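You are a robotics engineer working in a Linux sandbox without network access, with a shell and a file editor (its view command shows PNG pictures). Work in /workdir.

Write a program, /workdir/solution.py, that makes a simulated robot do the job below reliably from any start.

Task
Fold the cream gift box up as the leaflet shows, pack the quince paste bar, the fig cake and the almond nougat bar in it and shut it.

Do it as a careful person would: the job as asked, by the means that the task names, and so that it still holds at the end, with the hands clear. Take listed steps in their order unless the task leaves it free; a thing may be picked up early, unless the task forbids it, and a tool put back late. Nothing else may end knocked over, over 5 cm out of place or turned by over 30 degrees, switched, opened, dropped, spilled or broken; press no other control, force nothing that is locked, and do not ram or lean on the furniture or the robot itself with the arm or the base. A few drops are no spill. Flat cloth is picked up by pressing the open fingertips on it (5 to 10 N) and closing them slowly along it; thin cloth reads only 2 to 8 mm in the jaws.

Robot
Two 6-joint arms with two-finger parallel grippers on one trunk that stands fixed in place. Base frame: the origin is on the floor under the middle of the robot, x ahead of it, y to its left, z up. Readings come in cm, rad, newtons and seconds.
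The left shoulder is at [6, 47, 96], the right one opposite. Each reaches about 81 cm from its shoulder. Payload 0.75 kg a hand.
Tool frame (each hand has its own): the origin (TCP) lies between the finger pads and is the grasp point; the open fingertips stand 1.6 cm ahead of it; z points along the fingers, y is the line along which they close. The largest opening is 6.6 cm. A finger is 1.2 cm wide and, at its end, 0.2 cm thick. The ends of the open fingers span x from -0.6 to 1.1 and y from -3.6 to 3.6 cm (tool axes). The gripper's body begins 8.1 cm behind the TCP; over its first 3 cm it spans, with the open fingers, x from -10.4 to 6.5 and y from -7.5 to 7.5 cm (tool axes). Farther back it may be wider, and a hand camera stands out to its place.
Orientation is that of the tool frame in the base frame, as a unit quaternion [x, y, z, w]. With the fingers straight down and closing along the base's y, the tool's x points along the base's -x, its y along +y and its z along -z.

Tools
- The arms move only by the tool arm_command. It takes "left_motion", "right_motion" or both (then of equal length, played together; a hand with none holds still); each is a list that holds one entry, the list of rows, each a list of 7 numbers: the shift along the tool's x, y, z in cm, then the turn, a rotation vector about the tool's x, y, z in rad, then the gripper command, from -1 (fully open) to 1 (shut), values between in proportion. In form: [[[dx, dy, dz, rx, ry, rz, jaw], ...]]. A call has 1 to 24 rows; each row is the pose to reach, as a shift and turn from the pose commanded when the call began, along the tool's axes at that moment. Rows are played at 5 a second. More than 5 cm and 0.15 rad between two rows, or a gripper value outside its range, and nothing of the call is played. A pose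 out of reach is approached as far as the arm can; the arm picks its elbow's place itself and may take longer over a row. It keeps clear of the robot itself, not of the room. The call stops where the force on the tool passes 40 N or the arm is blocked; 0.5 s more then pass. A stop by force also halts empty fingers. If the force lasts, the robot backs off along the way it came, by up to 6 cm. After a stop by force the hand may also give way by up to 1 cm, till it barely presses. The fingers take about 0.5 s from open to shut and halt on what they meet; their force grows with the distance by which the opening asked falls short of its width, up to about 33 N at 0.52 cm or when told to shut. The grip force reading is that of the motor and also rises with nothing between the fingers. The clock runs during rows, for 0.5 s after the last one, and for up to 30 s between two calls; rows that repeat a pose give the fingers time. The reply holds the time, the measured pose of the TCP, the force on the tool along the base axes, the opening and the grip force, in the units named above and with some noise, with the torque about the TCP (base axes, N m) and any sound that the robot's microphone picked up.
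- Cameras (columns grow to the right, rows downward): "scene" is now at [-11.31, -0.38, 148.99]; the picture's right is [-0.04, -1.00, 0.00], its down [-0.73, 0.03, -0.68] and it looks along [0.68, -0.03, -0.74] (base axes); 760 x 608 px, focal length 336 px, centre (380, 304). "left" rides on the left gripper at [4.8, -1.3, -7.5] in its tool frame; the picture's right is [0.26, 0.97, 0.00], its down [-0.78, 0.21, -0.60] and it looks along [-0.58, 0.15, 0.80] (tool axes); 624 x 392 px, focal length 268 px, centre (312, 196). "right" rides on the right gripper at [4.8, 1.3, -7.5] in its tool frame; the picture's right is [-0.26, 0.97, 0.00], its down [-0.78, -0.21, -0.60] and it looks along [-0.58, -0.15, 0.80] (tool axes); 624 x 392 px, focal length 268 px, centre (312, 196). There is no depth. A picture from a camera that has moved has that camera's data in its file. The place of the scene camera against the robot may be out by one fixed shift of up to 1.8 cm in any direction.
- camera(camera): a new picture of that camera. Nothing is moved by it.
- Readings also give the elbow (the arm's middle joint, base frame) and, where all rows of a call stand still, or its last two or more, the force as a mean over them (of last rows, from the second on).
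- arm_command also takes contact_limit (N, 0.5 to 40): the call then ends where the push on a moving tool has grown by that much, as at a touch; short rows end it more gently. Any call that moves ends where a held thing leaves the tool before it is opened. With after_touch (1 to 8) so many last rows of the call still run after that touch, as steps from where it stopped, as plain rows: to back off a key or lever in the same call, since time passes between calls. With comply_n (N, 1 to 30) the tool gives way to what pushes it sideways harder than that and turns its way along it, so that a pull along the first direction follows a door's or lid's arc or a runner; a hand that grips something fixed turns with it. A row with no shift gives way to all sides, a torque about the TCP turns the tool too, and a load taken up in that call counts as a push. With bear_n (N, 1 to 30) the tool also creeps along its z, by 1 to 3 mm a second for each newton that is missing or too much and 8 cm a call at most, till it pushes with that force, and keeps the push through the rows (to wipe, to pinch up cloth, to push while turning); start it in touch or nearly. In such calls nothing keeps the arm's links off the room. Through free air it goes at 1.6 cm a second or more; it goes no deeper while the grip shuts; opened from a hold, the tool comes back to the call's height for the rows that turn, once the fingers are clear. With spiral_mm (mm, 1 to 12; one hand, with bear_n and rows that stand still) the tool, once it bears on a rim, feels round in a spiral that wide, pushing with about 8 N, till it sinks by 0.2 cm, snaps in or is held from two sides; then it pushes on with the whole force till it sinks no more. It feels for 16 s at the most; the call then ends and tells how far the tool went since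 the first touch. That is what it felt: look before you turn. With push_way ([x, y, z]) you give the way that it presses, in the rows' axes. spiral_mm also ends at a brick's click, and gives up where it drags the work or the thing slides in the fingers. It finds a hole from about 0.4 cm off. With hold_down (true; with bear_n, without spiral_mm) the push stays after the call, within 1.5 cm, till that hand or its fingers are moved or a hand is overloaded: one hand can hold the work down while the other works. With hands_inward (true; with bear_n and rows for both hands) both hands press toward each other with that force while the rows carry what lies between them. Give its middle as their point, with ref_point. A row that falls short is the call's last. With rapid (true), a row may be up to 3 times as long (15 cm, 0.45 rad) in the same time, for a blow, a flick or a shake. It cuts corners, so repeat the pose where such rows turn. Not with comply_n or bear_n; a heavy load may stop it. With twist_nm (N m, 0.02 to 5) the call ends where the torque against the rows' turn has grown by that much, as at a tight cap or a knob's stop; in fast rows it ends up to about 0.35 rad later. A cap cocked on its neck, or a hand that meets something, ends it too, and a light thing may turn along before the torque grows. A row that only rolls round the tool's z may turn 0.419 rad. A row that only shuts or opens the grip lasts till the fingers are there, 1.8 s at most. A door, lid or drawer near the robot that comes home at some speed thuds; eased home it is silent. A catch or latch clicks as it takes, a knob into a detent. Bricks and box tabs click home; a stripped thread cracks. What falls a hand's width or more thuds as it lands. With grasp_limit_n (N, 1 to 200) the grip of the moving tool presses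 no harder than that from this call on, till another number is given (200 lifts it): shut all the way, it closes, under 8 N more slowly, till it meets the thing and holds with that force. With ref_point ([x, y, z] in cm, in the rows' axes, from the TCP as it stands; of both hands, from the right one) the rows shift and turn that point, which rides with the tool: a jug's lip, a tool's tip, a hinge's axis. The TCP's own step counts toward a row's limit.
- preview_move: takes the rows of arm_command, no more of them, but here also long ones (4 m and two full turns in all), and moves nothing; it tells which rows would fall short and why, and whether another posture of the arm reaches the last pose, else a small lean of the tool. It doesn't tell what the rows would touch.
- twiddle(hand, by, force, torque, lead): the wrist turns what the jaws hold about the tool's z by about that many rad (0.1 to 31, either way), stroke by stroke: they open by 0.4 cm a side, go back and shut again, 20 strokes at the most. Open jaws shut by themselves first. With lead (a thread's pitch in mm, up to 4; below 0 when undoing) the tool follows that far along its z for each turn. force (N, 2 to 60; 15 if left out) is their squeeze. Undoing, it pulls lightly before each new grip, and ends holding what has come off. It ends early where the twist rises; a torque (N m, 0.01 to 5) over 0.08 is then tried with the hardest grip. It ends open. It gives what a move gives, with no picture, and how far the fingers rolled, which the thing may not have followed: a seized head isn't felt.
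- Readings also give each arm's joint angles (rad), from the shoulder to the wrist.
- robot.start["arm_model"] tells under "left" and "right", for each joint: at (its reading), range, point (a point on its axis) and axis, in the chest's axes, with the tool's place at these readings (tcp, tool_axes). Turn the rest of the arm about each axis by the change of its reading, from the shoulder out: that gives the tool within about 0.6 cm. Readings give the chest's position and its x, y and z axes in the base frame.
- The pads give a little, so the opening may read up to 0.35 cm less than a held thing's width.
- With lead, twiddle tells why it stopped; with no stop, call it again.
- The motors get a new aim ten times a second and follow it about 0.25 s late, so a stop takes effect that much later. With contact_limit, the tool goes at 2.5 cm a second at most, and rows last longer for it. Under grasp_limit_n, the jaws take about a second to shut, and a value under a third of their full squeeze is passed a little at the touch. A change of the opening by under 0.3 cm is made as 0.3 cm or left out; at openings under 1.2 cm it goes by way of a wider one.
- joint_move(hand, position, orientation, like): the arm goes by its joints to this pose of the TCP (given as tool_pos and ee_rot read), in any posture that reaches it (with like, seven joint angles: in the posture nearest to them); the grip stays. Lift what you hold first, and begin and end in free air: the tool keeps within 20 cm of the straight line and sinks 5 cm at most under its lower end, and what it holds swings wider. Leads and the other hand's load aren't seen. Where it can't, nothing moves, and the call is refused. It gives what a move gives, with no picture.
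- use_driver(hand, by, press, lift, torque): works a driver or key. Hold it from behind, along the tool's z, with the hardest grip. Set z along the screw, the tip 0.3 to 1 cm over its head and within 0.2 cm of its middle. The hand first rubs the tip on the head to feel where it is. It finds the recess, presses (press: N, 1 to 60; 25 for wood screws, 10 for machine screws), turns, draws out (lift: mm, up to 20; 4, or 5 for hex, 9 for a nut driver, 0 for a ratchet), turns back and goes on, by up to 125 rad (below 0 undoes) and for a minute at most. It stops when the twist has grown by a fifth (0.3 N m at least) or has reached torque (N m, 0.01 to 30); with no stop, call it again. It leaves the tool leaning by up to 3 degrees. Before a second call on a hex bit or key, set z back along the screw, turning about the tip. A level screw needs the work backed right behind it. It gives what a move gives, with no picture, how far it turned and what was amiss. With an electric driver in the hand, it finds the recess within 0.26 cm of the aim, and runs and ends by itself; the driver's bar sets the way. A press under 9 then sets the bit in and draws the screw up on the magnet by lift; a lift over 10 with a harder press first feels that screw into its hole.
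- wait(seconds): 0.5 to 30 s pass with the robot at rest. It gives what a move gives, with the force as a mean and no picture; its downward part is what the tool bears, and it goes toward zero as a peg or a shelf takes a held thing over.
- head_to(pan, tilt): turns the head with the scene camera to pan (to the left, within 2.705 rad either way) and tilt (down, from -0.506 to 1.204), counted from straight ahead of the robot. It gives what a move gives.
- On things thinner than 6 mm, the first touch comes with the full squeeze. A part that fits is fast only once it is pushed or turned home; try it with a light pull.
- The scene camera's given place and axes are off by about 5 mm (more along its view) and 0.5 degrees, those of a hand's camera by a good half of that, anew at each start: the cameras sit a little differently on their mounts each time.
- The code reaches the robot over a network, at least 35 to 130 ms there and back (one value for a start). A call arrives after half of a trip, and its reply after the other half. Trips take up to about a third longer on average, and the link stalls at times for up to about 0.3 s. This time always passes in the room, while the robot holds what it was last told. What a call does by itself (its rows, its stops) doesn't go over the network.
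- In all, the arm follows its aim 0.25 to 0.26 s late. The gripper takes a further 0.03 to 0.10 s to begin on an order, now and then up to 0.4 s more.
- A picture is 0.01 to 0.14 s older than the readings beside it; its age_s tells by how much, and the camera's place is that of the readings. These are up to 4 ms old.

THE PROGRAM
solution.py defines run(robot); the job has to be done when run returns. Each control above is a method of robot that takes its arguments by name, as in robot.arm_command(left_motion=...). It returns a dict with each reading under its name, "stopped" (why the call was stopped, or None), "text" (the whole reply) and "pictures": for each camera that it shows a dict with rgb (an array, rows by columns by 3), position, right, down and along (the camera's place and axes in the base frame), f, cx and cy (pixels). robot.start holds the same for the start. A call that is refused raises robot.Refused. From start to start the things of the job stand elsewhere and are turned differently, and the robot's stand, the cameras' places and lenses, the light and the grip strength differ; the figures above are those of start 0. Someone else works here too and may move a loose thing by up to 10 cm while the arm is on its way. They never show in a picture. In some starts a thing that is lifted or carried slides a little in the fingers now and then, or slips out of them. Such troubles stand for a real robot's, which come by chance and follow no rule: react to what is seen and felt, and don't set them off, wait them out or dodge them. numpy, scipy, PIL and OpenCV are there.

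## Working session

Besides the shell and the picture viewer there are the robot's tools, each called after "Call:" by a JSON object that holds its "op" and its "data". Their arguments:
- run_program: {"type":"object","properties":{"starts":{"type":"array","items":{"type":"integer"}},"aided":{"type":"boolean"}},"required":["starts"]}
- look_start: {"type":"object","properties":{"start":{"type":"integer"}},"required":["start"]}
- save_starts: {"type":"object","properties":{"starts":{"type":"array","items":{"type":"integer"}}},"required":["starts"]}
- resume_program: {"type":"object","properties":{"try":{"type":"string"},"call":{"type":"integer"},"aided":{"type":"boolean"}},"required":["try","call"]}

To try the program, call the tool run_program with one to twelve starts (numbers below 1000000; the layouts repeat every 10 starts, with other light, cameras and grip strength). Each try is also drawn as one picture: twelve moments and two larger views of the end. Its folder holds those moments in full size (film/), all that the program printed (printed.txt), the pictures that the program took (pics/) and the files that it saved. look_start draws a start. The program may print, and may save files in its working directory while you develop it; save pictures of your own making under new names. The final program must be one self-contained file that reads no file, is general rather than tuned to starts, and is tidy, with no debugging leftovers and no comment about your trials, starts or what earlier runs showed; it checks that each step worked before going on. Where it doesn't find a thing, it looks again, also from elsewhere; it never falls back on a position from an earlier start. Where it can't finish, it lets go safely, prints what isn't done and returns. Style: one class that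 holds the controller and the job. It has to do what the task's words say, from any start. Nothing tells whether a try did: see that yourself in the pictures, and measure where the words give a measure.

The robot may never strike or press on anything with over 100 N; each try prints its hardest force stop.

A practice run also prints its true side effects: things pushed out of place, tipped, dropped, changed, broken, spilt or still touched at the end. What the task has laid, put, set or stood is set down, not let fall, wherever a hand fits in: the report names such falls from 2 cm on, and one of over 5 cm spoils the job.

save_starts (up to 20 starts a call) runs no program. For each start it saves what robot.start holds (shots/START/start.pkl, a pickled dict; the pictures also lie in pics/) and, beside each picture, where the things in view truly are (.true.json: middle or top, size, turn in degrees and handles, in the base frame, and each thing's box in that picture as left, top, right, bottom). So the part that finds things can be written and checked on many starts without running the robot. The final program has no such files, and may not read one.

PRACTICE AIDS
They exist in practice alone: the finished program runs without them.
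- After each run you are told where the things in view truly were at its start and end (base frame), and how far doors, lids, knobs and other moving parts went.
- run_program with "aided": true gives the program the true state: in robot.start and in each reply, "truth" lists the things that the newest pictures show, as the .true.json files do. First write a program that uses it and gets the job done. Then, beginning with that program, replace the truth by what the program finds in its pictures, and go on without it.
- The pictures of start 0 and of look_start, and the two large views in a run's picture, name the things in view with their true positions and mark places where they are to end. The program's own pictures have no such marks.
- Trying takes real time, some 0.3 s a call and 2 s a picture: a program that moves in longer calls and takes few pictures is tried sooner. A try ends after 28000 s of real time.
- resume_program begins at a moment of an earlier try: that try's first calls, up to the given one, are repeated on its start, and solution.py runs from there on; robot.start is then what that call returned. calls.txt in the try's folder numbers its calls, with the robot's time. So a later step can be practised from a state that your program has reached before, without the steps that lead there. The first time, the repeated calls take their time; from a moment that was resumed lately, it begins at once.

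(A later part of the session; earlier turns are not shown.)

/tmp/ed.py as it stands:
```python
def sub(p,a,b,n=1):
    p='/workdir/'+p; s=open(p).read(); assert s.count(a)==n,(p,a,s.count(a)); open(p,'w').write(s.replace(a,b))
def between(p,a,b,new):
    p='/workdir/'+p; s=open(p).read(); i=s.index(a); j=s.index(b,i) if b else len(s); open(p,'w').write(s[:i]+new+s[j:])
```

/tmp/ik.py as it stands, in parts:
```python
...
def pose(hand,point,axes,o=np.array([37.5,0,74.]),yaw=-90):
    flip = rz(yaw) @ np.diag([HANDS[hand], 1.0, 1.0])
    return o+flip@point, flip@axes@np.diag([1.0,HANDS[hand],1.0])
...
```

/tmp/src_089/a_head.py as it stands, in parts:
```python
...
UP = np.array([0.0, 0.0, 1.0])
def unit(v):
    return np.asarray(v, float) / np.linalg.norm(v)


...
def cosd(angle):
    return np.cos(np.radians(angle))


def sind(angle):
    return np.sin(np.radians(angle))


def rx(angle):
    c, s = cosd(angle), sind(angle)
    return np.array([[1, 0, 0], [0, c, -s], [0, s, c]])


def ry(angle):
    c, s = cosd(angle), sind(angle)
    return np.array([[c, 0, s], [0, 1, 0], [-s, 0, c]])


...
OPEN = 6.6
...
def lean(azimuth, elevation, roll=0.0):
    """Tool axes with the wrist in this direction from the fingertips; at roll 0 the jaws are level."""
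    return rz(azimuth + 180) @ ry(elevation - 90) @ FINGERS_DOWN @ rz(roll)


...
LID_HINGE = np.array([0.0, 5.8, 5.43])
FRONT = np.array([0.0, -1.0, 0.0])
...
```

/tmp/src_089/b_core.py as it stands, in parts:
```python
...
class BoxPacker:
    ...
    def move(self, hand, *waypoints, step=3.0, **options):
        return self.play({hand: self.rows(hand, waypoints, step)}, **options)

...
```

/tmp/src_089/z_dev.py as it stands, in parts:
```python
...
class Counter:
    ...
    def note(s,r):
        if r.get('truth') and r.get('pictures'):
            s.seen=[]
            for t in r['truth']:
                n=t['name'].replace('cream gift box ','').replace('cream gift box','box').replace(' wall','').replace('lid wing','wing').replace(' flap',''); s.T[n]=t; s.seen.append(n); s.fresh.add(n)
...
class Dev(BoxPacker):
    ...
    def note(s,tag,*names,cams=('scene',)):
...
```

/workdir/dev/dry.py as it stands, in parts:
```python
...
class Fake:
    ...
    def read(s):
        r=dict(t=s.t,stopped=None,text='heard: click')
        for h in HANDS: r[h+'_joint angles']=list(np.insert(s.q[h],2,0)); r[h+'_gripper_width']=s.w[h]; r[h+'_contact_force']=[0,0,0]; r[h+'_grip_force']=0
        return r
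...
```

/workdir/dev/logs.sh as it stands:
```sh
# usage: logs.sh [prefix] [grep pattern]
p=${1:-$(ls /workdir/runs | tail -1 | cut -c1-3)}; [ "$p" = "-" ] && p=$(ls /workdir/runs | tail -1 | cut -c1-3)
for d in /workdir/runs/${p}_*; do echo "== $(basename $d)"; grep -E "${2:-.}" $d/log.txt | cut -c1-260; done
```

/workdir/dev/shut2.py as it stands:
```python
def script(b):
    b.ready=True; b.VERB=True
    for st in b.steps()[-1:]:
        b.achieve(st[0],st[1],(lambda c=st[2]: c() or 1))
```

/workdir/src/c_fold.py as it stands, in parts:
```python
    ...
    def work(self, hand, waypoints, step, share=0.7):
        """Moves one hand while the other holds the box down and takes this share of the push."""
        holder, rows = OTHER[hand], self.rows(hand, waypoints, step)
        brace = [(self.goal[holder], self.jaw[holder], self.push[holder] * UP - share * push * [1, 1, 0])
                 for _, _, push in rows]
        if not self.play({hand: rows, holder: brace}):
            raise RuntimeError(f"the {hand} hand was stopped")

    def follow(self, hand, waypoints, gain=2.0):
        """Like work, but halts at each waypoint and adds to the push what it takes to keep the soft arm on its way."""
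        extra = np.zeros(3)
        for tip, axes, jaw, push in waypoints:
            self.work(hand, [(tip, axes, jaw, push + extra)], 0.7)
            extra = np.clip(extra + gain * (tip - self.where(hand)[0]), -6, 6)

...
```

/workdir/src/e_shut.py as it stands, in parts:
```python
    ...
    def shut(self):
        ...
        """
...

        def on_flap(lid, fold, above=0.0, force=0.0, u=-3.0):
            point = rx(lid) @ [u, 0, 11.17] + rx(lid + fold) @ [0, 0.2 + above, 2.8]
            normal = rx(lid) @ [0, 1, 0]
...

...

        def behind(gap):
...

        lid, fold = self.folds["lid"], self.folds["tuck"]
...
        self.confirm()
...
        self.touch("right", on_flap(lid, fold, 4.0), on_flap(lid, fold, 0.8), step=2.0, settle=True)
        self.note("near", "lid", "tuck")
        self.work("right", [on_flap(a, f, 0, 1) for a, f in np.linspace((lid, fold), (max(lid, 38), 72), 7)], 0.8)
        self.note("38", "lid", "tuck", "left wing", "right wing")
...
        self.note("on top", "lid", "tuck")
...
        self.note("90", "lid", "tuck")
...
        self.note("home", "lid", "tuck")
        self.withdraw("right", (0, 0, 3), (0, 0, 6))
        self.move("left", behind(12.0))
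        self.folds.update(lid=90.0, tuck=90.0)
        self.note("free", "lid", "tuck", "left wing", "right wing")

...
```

```bash
cd /workdir && sh dev/logs.sh - | cut -c1-220
```

```text
== 090_start37
#580 883s    near lid:4 tuck:53 box [38.2, -0.5, 74.1] -93.0 F [-5 -7  3] [-9  7  0]
#581 886s       w goal [-3.   -2.43 13.86] err [0.33 0.61 0.01] rot [ 0.5 -0.2 -0.3] push [ 0.  1. -1.] F [0. 0. 7.] holder err [ 0.13 -0.1  -0.11] [-3. -4.  3.]
#582 886s    38 lid:34 tuck:81 Lwing:93 Rwing:90 box [38.1, -0.5, 74.1] -93.0 F [-3 -3  3] [0 0 6]
#583 887s       w goal [-3.   -2.43 13.86] err [ 0.29  0.52 -0.11] rot [ 0.5 -0.3 -0.2] push [ 0.  1. -1.] F [ 3. -1.  4.] holder err [ 0.19 -0.05 -0.06] [1. 2. 2.]
#584 889s       w goal [-3.   -2.48 13.05] err [ 0.22  0.33 -0.05] rot [ 0.5 -0.1 -0.3] push [-1.  1. -2.] F [-0. -0.  5.] holder err [ 0.19 -0.05 -0.06] [-4. -6.  3.]
#585 890s       w goal [-3.   -2.44 12.27] err [ 0.11  0.14 -0.08] rot [ 0.5 -0.2 -0.2] push [-1.  1. -2.] F [0. 0. 7.] holder err [ 0.2  -0.04 -0.04] [-1.  1.  1.]
#586 891s       w goal [-3.   -2.33 11.54] err [ 0.03 -0.09  0.01] rot [ 0.5 -0.1 -0.1] push [-1.  1. -2.] F [ 1. -1.  8.] holder err [ 0.22 -0.01 -0.02] [2. 6. 0.]
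#587 892s       w goal [-3.   -2.17 10.86] err [-0.15 -0.28 -0.  ] rot [ 0.4 -0.   0.4] push [-1.  2. -2.] F [ 2. -5.  7.] holder err [ 0.25 -0.    0.02] [1. 4. 1.]
#588 892s       w goal [-3.   -1.98 10.27] err [-0.25 -0.59 -0.12] rot [ 0.1 -0.2  0.8] push [-1.  3. -2.] F [ 2. -6.  8.] holder err [ 0.25 -0.04 -0.  ] [-1.  1.  1.]
#589 892s    bent lid:52 tuck:104 Lwing:93 Rwing:90 box [38.2, -0.4, 74.1] -93.0 F [0 0 0] [ 2 -6  8]
#590 894s       w goal [-3.   -2.08  9.95] err [-0.2  -0.42 -0.1 ] rot [ 0.2 -0.3  0.6] push [ 0.  5. -3.] F [-2. -3.  8.] holder err [ 0.24 -0.02 -0.1 ] [0. 2. 1.]
#591 895s       w goal [-3.   -2.21  9.46] err [-0.16 -0.15 -0.13] rot [ 0.1 -0.1  0. ] push [ 0.  6. -2.] F [-2. -3.  7.] holder err [ 0.24 -0.02 -0.1 ] [1. 3. 1.]
#592 896s       w goal [-3.   -2.29  8.96] err [-0.19 -0.07  0.13] rot [ 0.1  0.1 -0.1] push [ 1.  6. -2.] F [-2. -3.  7.] holder err [ 0.24 -0.02 -0.1 ] [1. 3. 2.]
#593 897s       w goal [-3.   -2.34  8.47] err [-0.03  0.1  -0.05] rot [ 0.3  0.1 -0.2] push [ 1.  6. -2.] F [-3. -3.  5.] holder err [ 0.24 -0.02 -0.1 ] [-1.  1.  3.]
#594 897s    61 lid:60 tuck:114 box [38.2, -0.4, 74.1] -93.0 F [0 1 3] [-2 -3  5]
#595 898s       w goal [-3.   -2.35  7.97] err [-0.    0.12  0.02] rot [ 0.4  0.1 -0.2] push [-0.  5. -2.] F [-1. -4.  6.] holder err [ 0.24 -0.02 -0.1 ] [1. 4. 2.]
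#596 899s       w goal [-3.   -2.3   7.47] err [-0.03  0.16  0.09] rot [0.5 0.  0.3] push [ 0.  5. -1.] F [ 5. -7.  7.] holder err [ 0.22 -0.09 -0.2 ] [-4. -4.  4.]
#597 900s       w goal [-3.   -2.21  6.97] err [0.03 0.16 0.24] rot [ 0.8 -0.3  0.4] push [ 0.  5. -1.] F [ 5. -6.  8.] holder err [ 0.21 -0.08 -0.15] [-5. -8.  4.]
#598 900s    70 lid:66 tuck:116 box [38.1, -0.4, 74.1] -93.0 F [-5 -8  3] [ 4 -5  8]
#599 902s       w goal [-3.   -4.63  7.29] err [ 0.36  0.41 -0.33] rot [ 0.4 -0.5 -0.5] push [ 0.  0. -2.] F [-11.   5.  -3.] holder err [ 0.38 -0.23 -0.05] [-2. -6.  3.]
#600 902s    on top lid:66 tuck:103 box [36.7, -0.3, 74.1] -89.0 F [-2 -5  2] [-10   5  -3]
#601 904s       w goal [-3.   -5.16  4.77] err [ 0.28  0.42 -0.19] rot [ 0.5 -0.3 -0.1] push [ 0.  0. -4.] F [-2.  1.  7.] holder err [ 0.37 -0.25 -0.11] [-2. -5.  2.]
#602 904s    90 lid:90 tuck:90 box [36.7, -0.3, 74.1] -89.0 F [-1 -4  2] [-2  1  6]
#604 906s    home lid:91 tuck:89 box [36.7, -0.3, 74.1] -89.0 F [-1 -4  2] [ 0  2 16]
#609 910s    free lid:91 tuck:89 Lwing:93 Rwing:? box [36.7, -0.3, 74.1] -89.0 F [ 0  1 -5] [-1  1 -4]
#615 917s    INSPECT at [35.9 -0.7] err [-0.81 -0.38] -0.5 front:88/89 back:88/91 lid:91/91 tuck:83/89
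#615 917s MARK shutting_lid
```

```bash
cd /workdir && python3 - <<'EOF'
exec(open('/tmp/ed.py').read())
between('src/e_shut.py','''        axes = rx(17) @ ry(22)''','''        def behind(gap):''','''        def fork(elevation):
            return rx(90 - elevation) @ ry(22) @ lean(-90, 90, -90)

        def on_flap(lid, fold, above=0.0, force=0.0, u=-3.0):
            point = rx(lid) @ [u, 0, 11.17] + rx(lid + fold) @ [0, 0.2 + above, 2.8]
            normal = rx(lid) @ [0, 1, 0]
            jaw = np.clip((0.1 - point @ normal) / sind(163 - lid), 0.0, OPEN)
            return self.pose("right", LID_HINGE + point, fork(73), jaw, FRONT, -force * unit(point - [u, 0, -1.5]))

        def on_top(lid, elevation, force):
            return self.pose("right", LID_HINGE + rx(lid) @ [-3.0, 0.2, 6.2], fork(elevation), OPEN, -FRONT, -force * UP)

''')
sub('src/e_shut.py','sind(163 - lid)','cosd(lid - 17)')
between('src/e_shut.py','''        self.follow("right", [on_flap(a, f, 0, p)''','''        self.note("home"''','''        self.follow("right", [on_flap(a, f, 0, p) for a, f, p in np.linspace((max(lid, 38), 72, 2), (49, 118, 6.5), 6)]
                    + [on_flap(a, 118, 0, 6.5) for a in range(50, 63, 3)])
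        self.note("62", "lid", "tuck")
        self.follow("right", [on_flap(a, 118, 0, 6.0) for a in range(65, 75, 3)])
        self.note("74", "lid", "tuck")
        self.work("right", [on_top(75, 83, 2)], 0.15)
        self.note("on top", "lid", "tuck")
        self.work("right", [on_top(80, 94, 4), on_top(90, 94, 6)], 0.4)
        self.note("90", "lid", "tuck")
        self.move("right", on_top(90, 94, 18), hold=2)
''')
EOF
python3 dev/mk.py dev/shut2.py 089_start37 folding_left_wing; FAR=62.5 ONLY='JOINT|d405|rail|cam|platform|body' python3 dev/dry.py 2>&1 | cut -c1-200
```

```text
089_start37 call 573
#590 shut/follow 1 R.rail|tuck:0.8@0
#591 shut/follow 1 R.rail|tuck:0.3@0
#592 shut/follow 1 R.rail|tuck:0.2@0
#593 shut/follow 1 R.rail|tuck:-0.1@0
#594 shut/follow 1 R.rail|tuck:-0.4@0
#595 shut/follow 1 R.rail|tuck:-0.6@0
#596 shut/follow 1 R.rail|tuck:-0.4@0
#600 shut/follow 1 R.rail|tuck:-0.2@0
#601 shut/follow 1 R.rail|tuck:-0.1@0
#602 shut/follow 1 R.rail|tuck:-0.0@0
#603 shut/follow 1 R.rail|tuck:-0.0@0
#607 achieve/shut 9 R.rail|tuck:-0.5@5
#611 achieve/shut 5 R.rail|tuck:-0.9@1 R.rail|lid:0.6@1 R.body|tuck:0.8@1
#615 achieve/shut 3 R.rail|tuck:-0.3@1 R.rail|lid:0.7@1
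#619 shut/withdraw 9 R.rail|tuck:-1.3@5 R.rail|lid:0.7@1
dry ok, calls 53 time 43
```

Call:
{"op": "resume_program", "data": {"try": "089_start37", "call": 573, "aided": true}}

```text
start 37: the program ran to its end; ended at 921 s after 41 calls; force stops 0; side effects: none; picture: runs/091_start37/film.png
truly, at the start (base frame, cm): cream gift box middle [37.3, -10.1, 74.1], turned -60.0 degrees; quince paste bar middle [36.7, 33.9, 75.0], turned -105.0 degrees; cream gift box inside top [37.7, -9.9, 74.3], turned -60.0 degrees; fig cake middle [46.9, 31.6, 75.0], turned 27.0 degrees; almond nougat bar middle [30.0, -37.4, 75.0], turned -171.0 degrees; cream gift box front wall middle [30.1, -14.3, 74.1], turned to 0.0 degrees (shut 90.0, open 0.0); cream gift box right front ear middle [36.4, -25.0, 74.1], turned to -0.0 degrees (shut 90.0, open 0.0); cream gift box left front ear middle [23.9, -3.4, 74.1], turned to -0.0 degrees (shut 90.0, open 0.0); cream gift box back wall middle [44.6, -5.8, 74.1], turned to -0.0 degrees (shut 90.0, open 0.0); cream gift box right outer wall middle [43.8, -21.3, 74.1], turned to -0.0 degrees (shut 90.0, open 0.0); cream gift box left outer wall middle [30.8, 1.2, 74.1], turned to -0.0 degrees (shut 90.0, open 0.0); cream gift box left inner wall middle [27.8, 6.3, 74.1], turned to 0.0 degrees (shut 90.0, open 0.0); cream gift box right wall top middle [45.3, -23.9, 74.1], turned to 0.0 degrees (shut 90.0, open 0.0); cream gift box left wall top middle [29.3, 3.8, 74.1], turned to 0.0 degrees (shut 90.0, open 0.0); cream gift box right back ear middle [50.7, -16.7, 74.1], turned to 0.0 degrees (shut 90.0, open 0.0); cream gift box left back ear middle [38.2, 4.9, 74.1], turned to 0.0 degrees (shut 90.0,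 open 0.0)
truly, at the end (base frame, cm): cream gift box middle [36.7, 1.2, 74.1], turned -90.0 degrees; quince paste bar middle [37.2, 6.8, 75.3], turned 178.0 degrees; cream gift box inside top [37.1, 1.2, 74.3], turned -90.0 degrees; fig cake middle [37.2, 1.5, 75.3], turned 1.0 degrees; almond nougat bar middle [37.0, -4.2, 75.3], turned -178.0 degrees; cream gift box left lid wing middle [36.9, 10.3, 82.2], turned to 93.3 degrees (shut 90.0, open 0.0); cream gift box left wall top middle [36.6, 11.2, 79.4], turned to 93.4 degrees (shut 90.0, open 0.0); cream gift box right lid wing middle [37.0, -8.0, 82.2], turned to 90.4 degrees (shut 90.0, open 0.0); cream gift box left outer wall middle [36.6, 11.6, 76.8], turned to 89.5 degrees (shut 90.0, open 0.0); cream gift box left inner wall middle [36.6, 10.9, 76.8], turned to 85.8 degrees (shut 90.0, open 0.0); cream gift box right wall top middle [36.7, -8.8, 79.4], turned to 92.8 degrees (shut 90.0, open 0.0); cream gift box right outer wall middle [36.7, -9.1, 76.8], turned to 89.5 degrees (shut 90.0, open 0.0); cream gift box right inner wall middle [36.7, -8.4, 76.8], turned to 86.5 degrees (shut 90.0, open 0.0); cream gift box tuck flap middle [32.6, 1.2, 86.1], turned to 80.5 degrees (shut 90.0, open 0.0); cream gift box lid middle [38.4, 1.2, 83.5], turned to 43.0 degrees (shut 90.0, open 0.0); cream gift box front wall middle [30.9, 1.2, 76.8], turned to 90.1 degrees (shut 90.0, open 0.0)
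truly, parts that move: cream gift box front wall turns from 90 (shut) to 0 (open) degrees: 0 at the start, 0 to 90.5 on the way, 90.1 at the end; cream gift box right front ear turns from 90 (shut) to 0 (open) degrees: -0 at the start, -0 to 89.5 on the way, 89.5 at the end; cream gift box left front ear turns from 90 (shut) to 0 (open) degrees: -0 at the start, -0 to 89.5 on the way, 89.5 at the end; cream gift box back wall turns from 90 (shut) to 0 (open) degrees: -0 at the start, -0 to 91.5 on the way, 91.2 at the end; cream gift box right outer wall turns from 90 (shut) to 0 (open) degrees: -0 at the start, -0 to 89.5 on the way, 89.5 at the end; cream gift box left outer wall turns from 90 (shut) to 0 (open) degrees: -0 at the start, -0 to 89.5 on the way, 89.5 at the end; cream gift box left inner wall turns from 90 (shut) to 0 (open) degrees: 0 at the start, 0 to 85.8 on the way, 85.8 at the end; cream gift box right wall top turns from 90 (shut) to 0 (open) degrees: 0 at the start, 0 to 92.9 on the way, 92.8 at the end
```

```bash
cd /workdir && sh dev/logs.sh - | cut -c1-200
```

```text
== 091_start37
#580 884s    near lid:4 tuck:53 box [38.2, -0.5, 74.1] -93.0 F [-4 -8  3] [-10   6   0]
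#581 887s       w goal [-3.   -2.39 13.89] err [-0.01  0.4   0.36] rot [ 0.5  0.4 -0.1] push [-0.  1. -1.] F [-1.  1.  7.] holder err [ 0.11  0.02 -0.08] [-3. -4.  2.]
#582 887s    38 lid:33 tuck:75 Lwing:93 Rwing:90 box [38.2, -0.3, 74.1] -93.0 F [-2 -3  2] [0 0 6]
#583 888s       w goal [-3.   -2.39 13.89] err [-0.02  0.4   0.34] rot [ 0.5  0.4 -0.1] push [-0.  1. -1.] F [-1. -1.  8.] holder err [ 0.21 -0.04 -0.13] [2. 5. 0.]
#584 889s       w goal [-3.   -2.43 13.12] err [-0.31 -0.31  0.27] rot [0.3 0.2 0.5] push [ 0.  1. -3.] F [ 1. -3. 11.] holder err [ 0.04  0.19 -0.13] [1. 4. 0.]
#585 890s       w goal [-3.   -2.39 12.39] err [-0.62 -0.85  0.41] rot [0.2 0.5 1. ] push [ 1.  3. -4.] F [ 1. -7. 12.] holder err [-0.11  0.4  -0.08] [-2. -4.  2.]
#586 891s       w goal [-3.   -2.28 11.71] err [-0.82 -1.34  0.35] rot [0.1 0.3 1.4] push [ 2.  5. -5.] F [  3. -10.  13.] holder err [-0.38  0.71 -0.01] [-2. -2.  3.]
#587 892s       w goal [-3.   -2.13 11.08] err [-0.82 -1.58  0.3 ] rot [0.1 0.1 1.8] push [ 4.  9. -6.] F [ -1. -13.  14.] holder err [-0.66  1.01  0.01] [ 3. 11.  3.]
#588 892s       w goal [-3.   -1.95 10.53] err [ 1.    1.29 -0.76] rot [ 0.4 -1.3 -1.3] push [ 5. 12. -7.] F [-1. -3.  3.] holder err [-0.64  0.69 -0.19] [-0.  7.  0.]
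#589 894s       w goal [-3.   -2.01 10.38] err [ 1.64  2.41 -0.71] rot [ 0.7 -1.6 -1.7] push [ 3.  9. -5.] F [ 2. -4.  6.] holder err [-0.55  0.31 -0.24] [-2.  6.  1.]
#590 895s       w goal [-3.   -2.18  9.9 ] err [ 1.1   1.93 -0.35] rot [ 0.8 -0.8 -1.4] push [-0.  5. -4.] F [1. 1. 6.] holder err [-0.03 -0.12 -0.2 ] [-4. -0.  3.]
#591 896s       w goal [-3.   -2.31  9.41] err [ 0.07  0.4  -0.24] rot [ 0.3 -0.1 -0.2] push [-2.  1. -3.] F [-2.  2.  3.] holder err [ 0.61 -0.56 -0.17] [-2. -3.  1.]
#592 897s       w goal [-3.   -2.41  8.92] err [-0.18  0.22  0.11] rot [ 0.4  0.2 -0. ] push [-2.  0. -2.] F [-2.  2.  7.] holder err [ 0.64 -0.51 -0.12] [-2. -6.  1.]
#593 899s       w goal [-3.   -2.46  8.43] err [-0.35 -0.02  0.11] rot [0.6 0.4 0.7] push [-2. -0. -2.] F [ 5. -2.  4.] holder err [ 0.65 -0.49 -0.09] [-4. -7.  2.]
#594 899s    62 lid:54 tuck:137 box [36.7, 1.2, 74.1] -89.0 F [-3 -6  2] [ 4 -2  4]
#595 900s       w goal [-3.   -2.47  7.93] err [-0.04  0.59  0.24] rot [1.2 0.  0.3] push [ 0.  6. -2.] F [ 1. -4.  7.] holder err [ 0.86 -1.06 -0.34] [2. 3. 0.]
#596 901s       w goal [-3.   -2.44  7.43] err [0.03 0.64 0.32] rot [0.9 0.1 0.3] push [ 0.  5. -2.] F [ 6. -4.  8.] holder err [ 0.84 -1.07 -0.32] [-3. -5.  3.]
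#597 903s       w goal [-3.   -2.35  6.93] err [0.08 0.7  0.48] rot [ 0.8  0.1 -0. ] push [ 0.  3. -2.] F [ 4. -5. 10.] holder err [ 0.73 -0.91 -0.29] [-0. -1.  1.]
#598 904s       w goal [-3.   -2.21  6.44] err [0.03 0.6  0.29] rot [0.8 0.1 0.4] push [-0.  2. -3.] F [ 3. -3. 10.] holder err [ 0.59 -0.71 -0.29] [-2. -6.  1.]
#599 904s    74 lid:64 tuck:137 box [37.3, 1.0, 74.1] -89.0 F [-2 -6  1] [ 2 -2 10]
#600 906s       w goal [-3.   -3.41  6.83] err [-0.03  0.66  0.26] rot [0.6 0.3 0.1] push [ 0.  0. -2.] F [ 8. -2.  4.] holder err [ 0.37 -0.16 -0.06] [-3. -6.  2.]
#601 906s    on top lid:64 tuck:112 box [36.9, 1.1, 74.1] -89.0 F [-2 -5  2] [ 8 -1  4]
#602 908s       w goal [-3.   -3.69  5.86] err [-0.15  0.64  1.23] rot [1.5 1.  0.9] push [ 0.  0. -6.] F [10. -4. 22.] holder err [ 0.37 -0.16 -0.06] [-2. -5.  2.]
#603 908s    90 lid:72 tuck:104 box [36.9, 1.2, 74.2] -90.0 F [-2 -5  2] [10 -4 21]
#605 910s    home lid:76 tuck:104 box [36.9, 1.2, 74.2] -90.0 F [-3 -4  2] [ 6 -3 28]
#608 914s    free lid:43 tuck:80 Lwing:93 Rwing:90 box [36.7, 1.2, 74.1] -90.0 F [ 0  0 -4] [-2  0 -4]
#614 921s    INSPECT at [35.9  0.8] err [-0.81 -0.43] -0.1 front:88/90 back:88/? lid:46/43 tuck:83/80
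#614 921s MARK shutting_lid
```

```bash
cd /workdir && ls && ls src dev && wc -l src/* && cat src/e_shut.py
```

```text
dev
pics
runs
shots
solution.py
src
start0
v
dev:
base.py
base2.py
d.sh
dat.py
dry.py
e1.py
e2.py
e3.py
e4.py
e4b.py
e5.py
e6.py
e7.py
e8.py
edge.py
end.py
final.py
fing.pkl
fold.py
full.py
geo.py
geo2.py
hand.py
i2.py
insp.py
last.sh
left.py
lint.py
logs.sh
mk.py
mont.py
off.py
ov.py
p1.py
p2.py
p3.py
pk.py
pk2.py
pk3.py
pk4.py
pk5.py
rest.py
s1.py
s10.py
s11.py
s12.py
s13.py
s14.py
s15.py
s16.py
s17.py
s18.py
s19.py
s2.py
s20.py
s21.py
s22.py
s23.py
s24.py
s25.py
s26.py
s27.py
s3.py
s4.py
s5.py
s6.py
s7.py
s8.py
s9.py
sc.py
scan.py
scan2.py
shut.py
shut2.py
side.py
stiff.py
t1.py
t10.py
t11.py
t12.py
t13.py
t14.py
t2.py
t3.py
t4.py
t5.py
t6.py
t7.py
t8.py
t9.py
tips.py
tr.py
vis0.py
z.py

src:
a_head.py
b_core.py
c_fold.py
d_pack.py
e_shut.py
f_job.py
z_dev.py
  389 src/a_head.py
  440 src/b_core.py
  413 src/c_fold.py
  180 src/d_pack.py
  116 src/e_shut.py
   74 src/f_job.py
  109 src/z_dev.py
 1721 total

    # ---------------------------------------------------------------------------------- shutting

    def on_lid(self, hand, fold, point, axes, jaw=0.0, finger=(0, 0, 0), push=(0, 0, 0)):
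        """A waypoint that rides on the lid: point and axes are counted from its hinge, with the lid upright."""
        return self.pose(hand, LID_HINGE + rx(fold) @ point, rx(fold) @ axes, jaw, rx(fold) @ finger, push)

    def on_tuck(self, hand, lid, fold, jaw=0.0, back=0.0, push=(0, 0, 0)):
        """The waypoint with the jaws astride the tuck flap, or that far back from there."""
        axes = rx(fold) @ lean(0, 24, 180)
        point = [4.8, -0.15, 11.17] + rx(fold) @ [0, 0, 1.9] - back * axes[:, 2]
        return self.on_lid(hand, lid, point, axes, jaw, push=push)

    def hold_tuck(self, hand):
        """Pinches the tuck flap, sets the lid upright by it and holds the box down."""
        lid, fold = self.folds["lid"], self.folds.get("tuck", 0.0)
        self.arrive({hand: self.on_tuck(hand, lid, fold, 4.0, 8.0)})
        self.confirm()
        self.touch(hand, self.on_tuck(hand, lid, fold, 4.0), step=1.5, settle=True)
        self.move(hand, self.on_tuck(hand, lid, fold), hold=3)
        self.note("pinched %.2f" % self.width(hand), "lid", "tuck")
        self.check_pinch(hand)
        self.move(hand, *[self.on_tuck(hand, part * lid, fold, push=-10 * (1 - part) * UP)
                          for part in np.linspace(1, 0, 7)], step=1.0)
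        self.folds.update(lid=0.0, tuck=fold)
        self.note("held", "lid", "tuck")

    def let_go_lid(self, hand):
        """Opens the jaws that hold the lid a little and draws them out to the side."""
        tip, outward = forward(hand, self.goal[hand])[0], rz(self.yaw) @ [HANDS[hand], 0, 0]
        self.move(hand, *[(tip + way * outward, None, jaw, np.zeros(3))
                          for way, jaw in ((0, 2.0), (0, 2.0), (3, 2.4), (6, 3.0), (10, 3.0))], step=1.0)

    def crease_tuck(self, hand):
        """Bends the pinched tuck flap far forward and back to where it will rest."""
        self.move(hand, *[self.on_tuck(hand, 0, fold, push=-10 * UP) for fold in range(0, 127, 9)], step=1.0)
        self.note("125", "lid", "tuck", "right wing")
        self.move(hand, *[self.on_tuck(hand, 0, fold, push=-(120 - fold) / 7 * UP) for fold in range(120, 49, -10)], step=1.0)
        self.folds["tuck"] = 50.0
        self.note("back", "lid", "tuck", "right wing")

    def fold_wing(self, hand):
        """Pushes a wing forward from behind and pinches it to the lid for a moment, so that it springs back to a right angle."""
        axes = lean(0, 20, 180)

        def at(fold, radius=3.0, force=0.0):
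            along, normal = np.array([cosd(fold), -sind(fold), 0]), np.array([-sind(fold), -cosd(fold), 0])
            point = [9.2, 0, 7.2] + radius * along - 0.3 * normal
            return self.on_lid(hand, 0, point, axes, np.clip(1.2 - point[1], 0, OPEN), FRONT, force * normal)

        self.hold_tuck(OTHER[hand])
        self.arrive({hand: at(-18, 8.0)})
        self.work(hand, [at(-30), at(-5)], 0.7)
        self.follow(hand, [at(fold, force=min(2 + fold / 20, 4.5)) for fold in range(10, 137, 14)])
        self.note("136", "lid", f"{hand} wing")
        self.work(hand, [at(155, force=4.5)] + [self.on_lid(hand, 0, [6.2, -0.15, 7.2], axes)] * 3, 0.6)
        self.log("   width", self.width(hand))
        self.check_pinch(hand, 2)
        self.let_go_lid(hand)
        self.folds[f"{hand} wing"] = 93.0
        self.note("out", "lid", f"{hand} wing", "tuck")
        if self.folds["tuck"] < 35:
            self.crease_tuck(OTHER[hand])
        self.let_go_lid(OTHER[hand])

    def shut(self):
        """Lowers the lid by its tuck flap, bent so far that it passes behind the front wall, and presses it home.

        The left hand backs the box meanwhile.
        """
        def fork(elevation):
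            return rx(90 - elevation) @ ry(22) @ lean(-90, 90, -90)

        def on_flap(lid, fold, above=0.0, force=0.0, u=-3.0):
            point = rx(lid) @ [u, 0, 11.17] + rx(lid + fold) @ [0, 0.2 + above, 2.8]
            normal = rx(lid) @ [0, 1, 0]
            jaw = np.clip((0.1 - point @ normal) / cosd(lid - 17), 0.0, OPEN)
            return self.pose("right", LID_HINGE + point, fork(73), jaw, FRONT, -force * unit(point - [u, 0, -1.5]))

        def on_top(lid, elevation, force):
            return self.pose("right", LID_HINGE + rx(lid) @ [-3.0, 0.2, 6.2], fork(elevation), OPEN, -FRONT, -force * UP)

        def behind(gap):
            return self.pose("left", np.array([3.0, 6.2, 4.2]) + gap * np.array([1.0, 0.4, 0.3]), lean(26, 25))

        lid, fold = self.folds["lid"], self.folds["tuck"]
        self.arrive({"left": behind(12.0), "right": on_flap(lid, fold, 4.0, u=16.0)})
        self.confirm()
        self.touch("left", behind(0.0), step=1.5, settle=True)
        self.touch("right", on_flap(lid, fold, 4.0), on_flap(lid, fold, 0.8), step=2.0, settle=True)
        self.note("near", "lid", "tuck")
        self.work("right", [on_flap(a, f, 0, 1) for a, f in np.linspace((lid, fold), (max(lid, 38), 72), 7)], 0.8)
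        self.note("38", "lid", "tuck", "left wing", "right wing")
        self.follow("right", [on_flap(a, f, 0, p) for a, f, p in np.linspace((max(lid, 38), 72, 2), (49, 118, 6.5), 6)]
                    + [on_flap(a, 118, 0, 6.5) for a in range(50, 63, 3)])
        self.note("62", "lid", "tuck")
        self.follow("right", [on_flap(a, 118, 0, 6.0) for a in range(65, 75, 3)])
        self.note("74", "lid", "tuck")
        self.work("right", [on_top(75, 83, 2)], 0.15)
        self.note("on top", "lid", "tuck")
        self.work("right", [on_top(80, 94, 4), on_top(90, 94, 6)], 0.4)
        self.note("90", "lid", "tuck")
        self.move("right", on_top(90, 94, 18), hold=2)
        self.note("home", "lid", "tuck")
        self.withdraw("right", (0, 0, 3), (0, 0, 6))
        self.move("left", behind(12.0))
        self.folds.update(lid=90.0, tuck=90.0)
        self.note("free", "lid", "tuck", "left wing", "right wing")

    def wing_folded(self, hand):
        self.inspect("lid", "tuck")
        return f"{hand} wing" in self.folds

    def is_shut(self):
        self.inspect("lid", "tuck")
        return self.folds["lid"] > 83 and self.folds["tuck"] > 76
```

```bash
cd /workdir && cat src/f_job.py && echo ------------- && cat /tmp/src_089/e_shut.py
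```

```text
    # --------------------------------------------------------------------------------------- job

    def back_off(self):
        """Lets go and draws the hands back along their fingers, then upward; one that holds the box down goes last."""
        for hand in sorted(HANDS, key=lambda hand: -self.push[hand][2]):
            self.resync(hand)
            tip, axes = self.where(hand)
            jaw = min(self.width(hand) + 2.5, OPEN)
            for back in (8, 5, 2, 0):
                try:
                    self.move(hand, (tip, axes, jaw), (tip,), (tip - back * axes[:, 2],), (tip - back * axes[:, 2] + back * UP,),
                              step=1.5, grasp_limit_n=200)
                    break
                except RuntimeError:
                    continue

    def recentre(self, slack):
        """Brings the box back to its place if it has been pushed more than this far from there."""
        origin, yaw = self.work_place()
        if np.linalg.norm(self.origin - origin) > slack or abs(wrap(self.yaw - yaw)) > 3 * slack:
            if self.folds.get("front", 0) > 22:
                self.slide_box("right")
            else:
                self.park()
                self.place_blank()

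    def achieve(self, goal, step, check, slack=2.2):
        """Does a step, with the box within slack of its place, and repeats it until the check finds that it has worked."""
        for _ in range(4):
            try:
                if self.ready:
                    self.recentre(slack)
                step()
            except RuntimeError as trouble:
                print(f"{goal}: {trouble}")
                self.back_off()
            if check():
                return
        raise RuntimeError(f"{goal} did not work")

    def stands(self, least, *names):
        """A check that these creases stay folded at least so far."""
        return lambda: self.inspect(*names) > least

    def steps(self):
        """The job in the leaflet's order: each goal, the step that reaches it and its check."""
        return [
            ("laying out the work", self.prepare, lambda: self.ready),
            ("raising the front wall", self.raise_front, self.stands(22, "front")),
            ("folding the front wall", self.fold_front, self.stands(54, "front"), 7.0),
            ("raising the back wall", self.raise_back, self.stands(32, "back")),
            ("folding the back wall", self.fold_back, self.stands(62, "back")),
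            *[(f"folding the {hand} ears", partial(self.fold_ears, hand),
               self.stands(55, f"{hand} front ear", f"{hand} back ear"), 1.5) for hand in HANDS],
            *[(f"raising the {hand} side", partial(self.raise_side, hand), self.stands(28, f"{hand} outer")) for hand in HANDS],
            *[(f"latching the {hand} side", partial(self.close_side, hand), partial(self.side_latched, hand)) for hand in HANDS],
            ("packing", self.pack, lambda: len(self.look_into_box()) == len(WRAPPERS)),
            *[(f"folding the {hand} wing", partial(self.fold_wing, hand), partial(self.wing_folded, hand)) for hand in ("right", "left")],
            ("shutting the lid", self.shut, self.is_shut),
        ]

    def do_job(self):
        left = self.steps()
        try:
            while left:
                self.achieve(*left[0])
                del left[0]
            print("The box is folded, packed and shut.")
        except (RuntimeError, ValueError, cv2.error, self.robot.Refused) as trouble:
            print(f"Giving up, since {trouble}. Not done: {', '.join(goal for goal, *_ in left)}.")
            self.back_off()
        with suppress(RuntimeError):
            self.park()
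-------------

    # ---------------------------------------------------------------------------------- shutting

    def on_lid(self, hand, fold, point, axes, jaw=0.0, finger=(0, 0, 0), push=(0, 0, 0)):
        """A waypoint that rides on the lid: point and axes are counted from its hinge, with the lid upright."""
        return self.pose(hand, LID_HINGE + rx(fold) @ point, rx(fold) @ axes, jaw, rx(fold) @ finger, push)

    def on_tuck(self, lid, fold, jaw, back=0.0, push=(0, 0, 0)):
        """The right hand's waypoint with its jaws astride the tuck flap, or that far back from there."""
        axes = rx(fold) @ lean(0, 24, 180)
        point = [4.8, -0.15, 11.17] + rx(fold) @ [0, 0, 1.9] - back * axes[:, 2]
        return self.on_lid("right", lid, point, axes, jaw, push=push)

    def hold_tuck(self):
        """Pinches the tuck flap, sets the lid upright by it and holds the box down."""
        lid, fold = self.folds["lid"], self.folds.get("tuck", 0.0)
        self.arrive({"right": self.on_tuck(lid, fold, 5.0, 8.0)})
        self.confirm()
        self.touch("right", self.on_tuck(lid, fold, 5.0), step=1.5, settle=True)
        self.move("right", self.on_tuck(lid, fold, 0.0), hold=3)
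        self.note("pinched %.2f" % self.width("right"), "lid", "tuck")
        self.check_pinch("right")
        self.move("right", *[self.on_tuck(part * lid, part * fold, 0.0, push=-10 * (1 - part) * UP)
                             for part in np.linspace(1, 0, 7)], step=1.0)
        self.folds.update(lid=0.0, tuck=0.0)
        self.note("held", "lid", "tuck", "left wing")

    def on_flap(self, hand, crease, outward, axes, fold, radius, force=0.0):
        """The waypoint with the front finger on the back of a flap of the lid, and the other one behind the lid."""
        normal = cosd(fold) * FRONT - sind(fold) * outward
        point = crease + radius * (cosd(fold) * outward + sind(fold) * FRONT) - 0.3 * normal
        return self.on_lid(hand, 0, point, axes, np.clip(1.2 - point[1], 0, OPEN), FRONT, force * normal)

    def fold_tuck(self):
        """Creases the pinched tuck flap far forward and lets go of it."""
        self.work("right", [self.on_tuck(0, fold, 0.0, push=3 * rx(fold) @ FRONT) for fold in range(0, 61, 10)], 1.0)
        self.note("60", "lid", "tuck")
        self.work("right", [self.on_tuck(0, fold, 0.0, push=3 * rx(fold) @ FRONT) for fold in range(70, 126, 11)], 1.0)
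        self.note("125", "lid", "tuck")
        self.work("right", [self.on_tuck(0, fold, 0.0) for fold in range(115, 54, -15)], 1.0)
        self.move("right", self.on_tuck(0, 55, 3.0), self.on_tuck(0, 55, 3.0), self.on_tuck(0, 55, 3.0, 8.0), step=2.0)
        self.folds["tuck"] = 55.0
        self.note("rest", "lid", "tuck")

    def fold_wing(self, hand):
        """Pushes a wing forward from behind and keeps it pinched flat against the lid."""
        def at(fold, radius=3.0, force=0.0):
            return self.on_flap(hand, np.array([9.2, 0, 7.2]), np.array([1, 0, 0]), lean(0, 20, 180), fold, radius, force)

        self.arrive({hand: at(-18, 8.0)})
        self.work(hand, [at(-30), at(-5)], 0.7)
        self.follow(hand, [at(fold, force=min(2 + fold / 20, 4.5)) for fold in range(10, 166, 14)])
        self.note("165", "lid", f"{hand} wing")
        self.work(hand, [self.on_wing(hand, 0, np.zeros(3))] * 4, 0.6)
        self.note("flat %.2f" % self.width(hand), "lid", f"{hand} wing", "tuck")
        self.check_pinch(hand, 2)
        self.folds[f"{hand} wing"] = 103.0
        self.move(hand, (None, None, None, -12 * UP))

    def let_go_lid(self, hand):
        """Opens the jaws that hold the lid's edge a little and draws them out to the side."""
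        tip, axes = forward(hand, self.goal[hand])
        self.move(hand, *[(tip - back * axes[:, 2], axes, jaw, np.zeros(3))
                          for back, jaw in ((0, 1.8), (0, 1.8), (3, 2.2), (6, 3.0), (11, 3.0))], step=1.0)

    def on_wing(self, hand, fold, push):
        """The waypoint with a flat wing and the lid between the jaws."""
        return self.on_lid(hand, fold, [6.2, -0.15, 7.2], lean(0, 20, 180), push=push)

    def lower_lid(self):
        """Swings the lid half shut with both wings held flat, so that they come down inside the side walls."""
        self.move_both({hand: [self.on_wing(hand, fold, -8 * UP) for fold in range(0, 46, 5)] for hand in HANDS}, step=1.0)
        self.folds["lid"] = 45.0
        self.note("half", "lid", "tuck")
        self.let_go_lid("right")
        self.note("right out", "lid", "right wing")

    def tuck_in(self):
        """The left hand lowers the lid while the right one holds the tuck flap in, so that it passes behind the front wall."""
        axes = lean(-85, 47)

        def behind(lid, fold, radius=3.2, force=0.0):
            normal = rx(lid + fold) @ FRONT
            point = LID_HINGE + rx(lid) @ [-3.0, 0, 11.17] + rx(lid + fold) @ [0, 0.45, radius]
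            return self.pose("right", point, axes, push=force * normal)

        def on_top(lid, above=0.0, force=0.0):
            return self.pose("right", LID_HINGE + rx(lid) @ [0, 0.5 + above, 9.6], axes, push=-force * UP)

        def both(steps):
            self.move_both({"right": [behind(lid, fold, np.interp(lid, (60, 71), (3.2, 2.6)), 7) for lid, fold in steps],
                            "left": [self.on_wing("left", lid, -5 * UP - 5 * rx(lid + fold) @ FRONT) for lid, fold in steps]},
                           step=9.0)

        self.arrive({"right": behind(45, 15, 5.5)})
        self.move("right", behind(45, 30, 3.6), behind(45, 50), step=0.8)
        self.note("touch", "lid", "tuck")
        both([(45, fold) for fold in range(55, 121, 5)])
        self.note("bent", "lid", "tuck")
        both([(lid, 120) for lid in range(47, 62, 2)])
        self.note("61", "lid", "tuck")
        both([(lid, 120) for lid in range(62, 71)])
        self.note("70", "lid", "tuck")
        self.move_both({"right": [behind(70, 100, 2.4), behind(70, 65, 2.2), behind(70, 10, 2.0), on_top(70, 1.8), on_top(70)],
                        "left": [self.on_wing("left", 70, -5 * UP)]}, step=0.8)
        self.note("on top", "lid", "tuck")
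        self.let_go_lid("left")
        self.note("left out", "lid", "tuck", "left wing")
        self.move("right", on_top(80, force=4), on_top(90, force=4), step=0.4)
        self.note("90", "lid", "tuck")
        self.move("right", on_top(90, force=18), hold=2)
        self.note("home", "lid", "tuck")
        self.withdraw("right", (0, 0, 3), (0, 0, 6))
        self.folds.update({"lid": 90.0, "tuck": 90.0, "left wing": 90.0})
        self.note("free", "lid", "tuck", "left wing", "right wing")

    def shut(self):
        if "tuck" not in self.folds:
            self.inspect("lid")
        self.hold_tuck()
        self.fold_wing("left")
        self.fold_tuck()
        self.fold_wing("right")
        self.lower_lid()
        self.mark("half")
        self.tuck_in()
        self.withdraw("left", (4, 0, 8))

    def is_shut(self):
        self.inspect("lid", "tuck")
        return self.folds["lid"] > 83 and self.folds["tuck"] > 76
```

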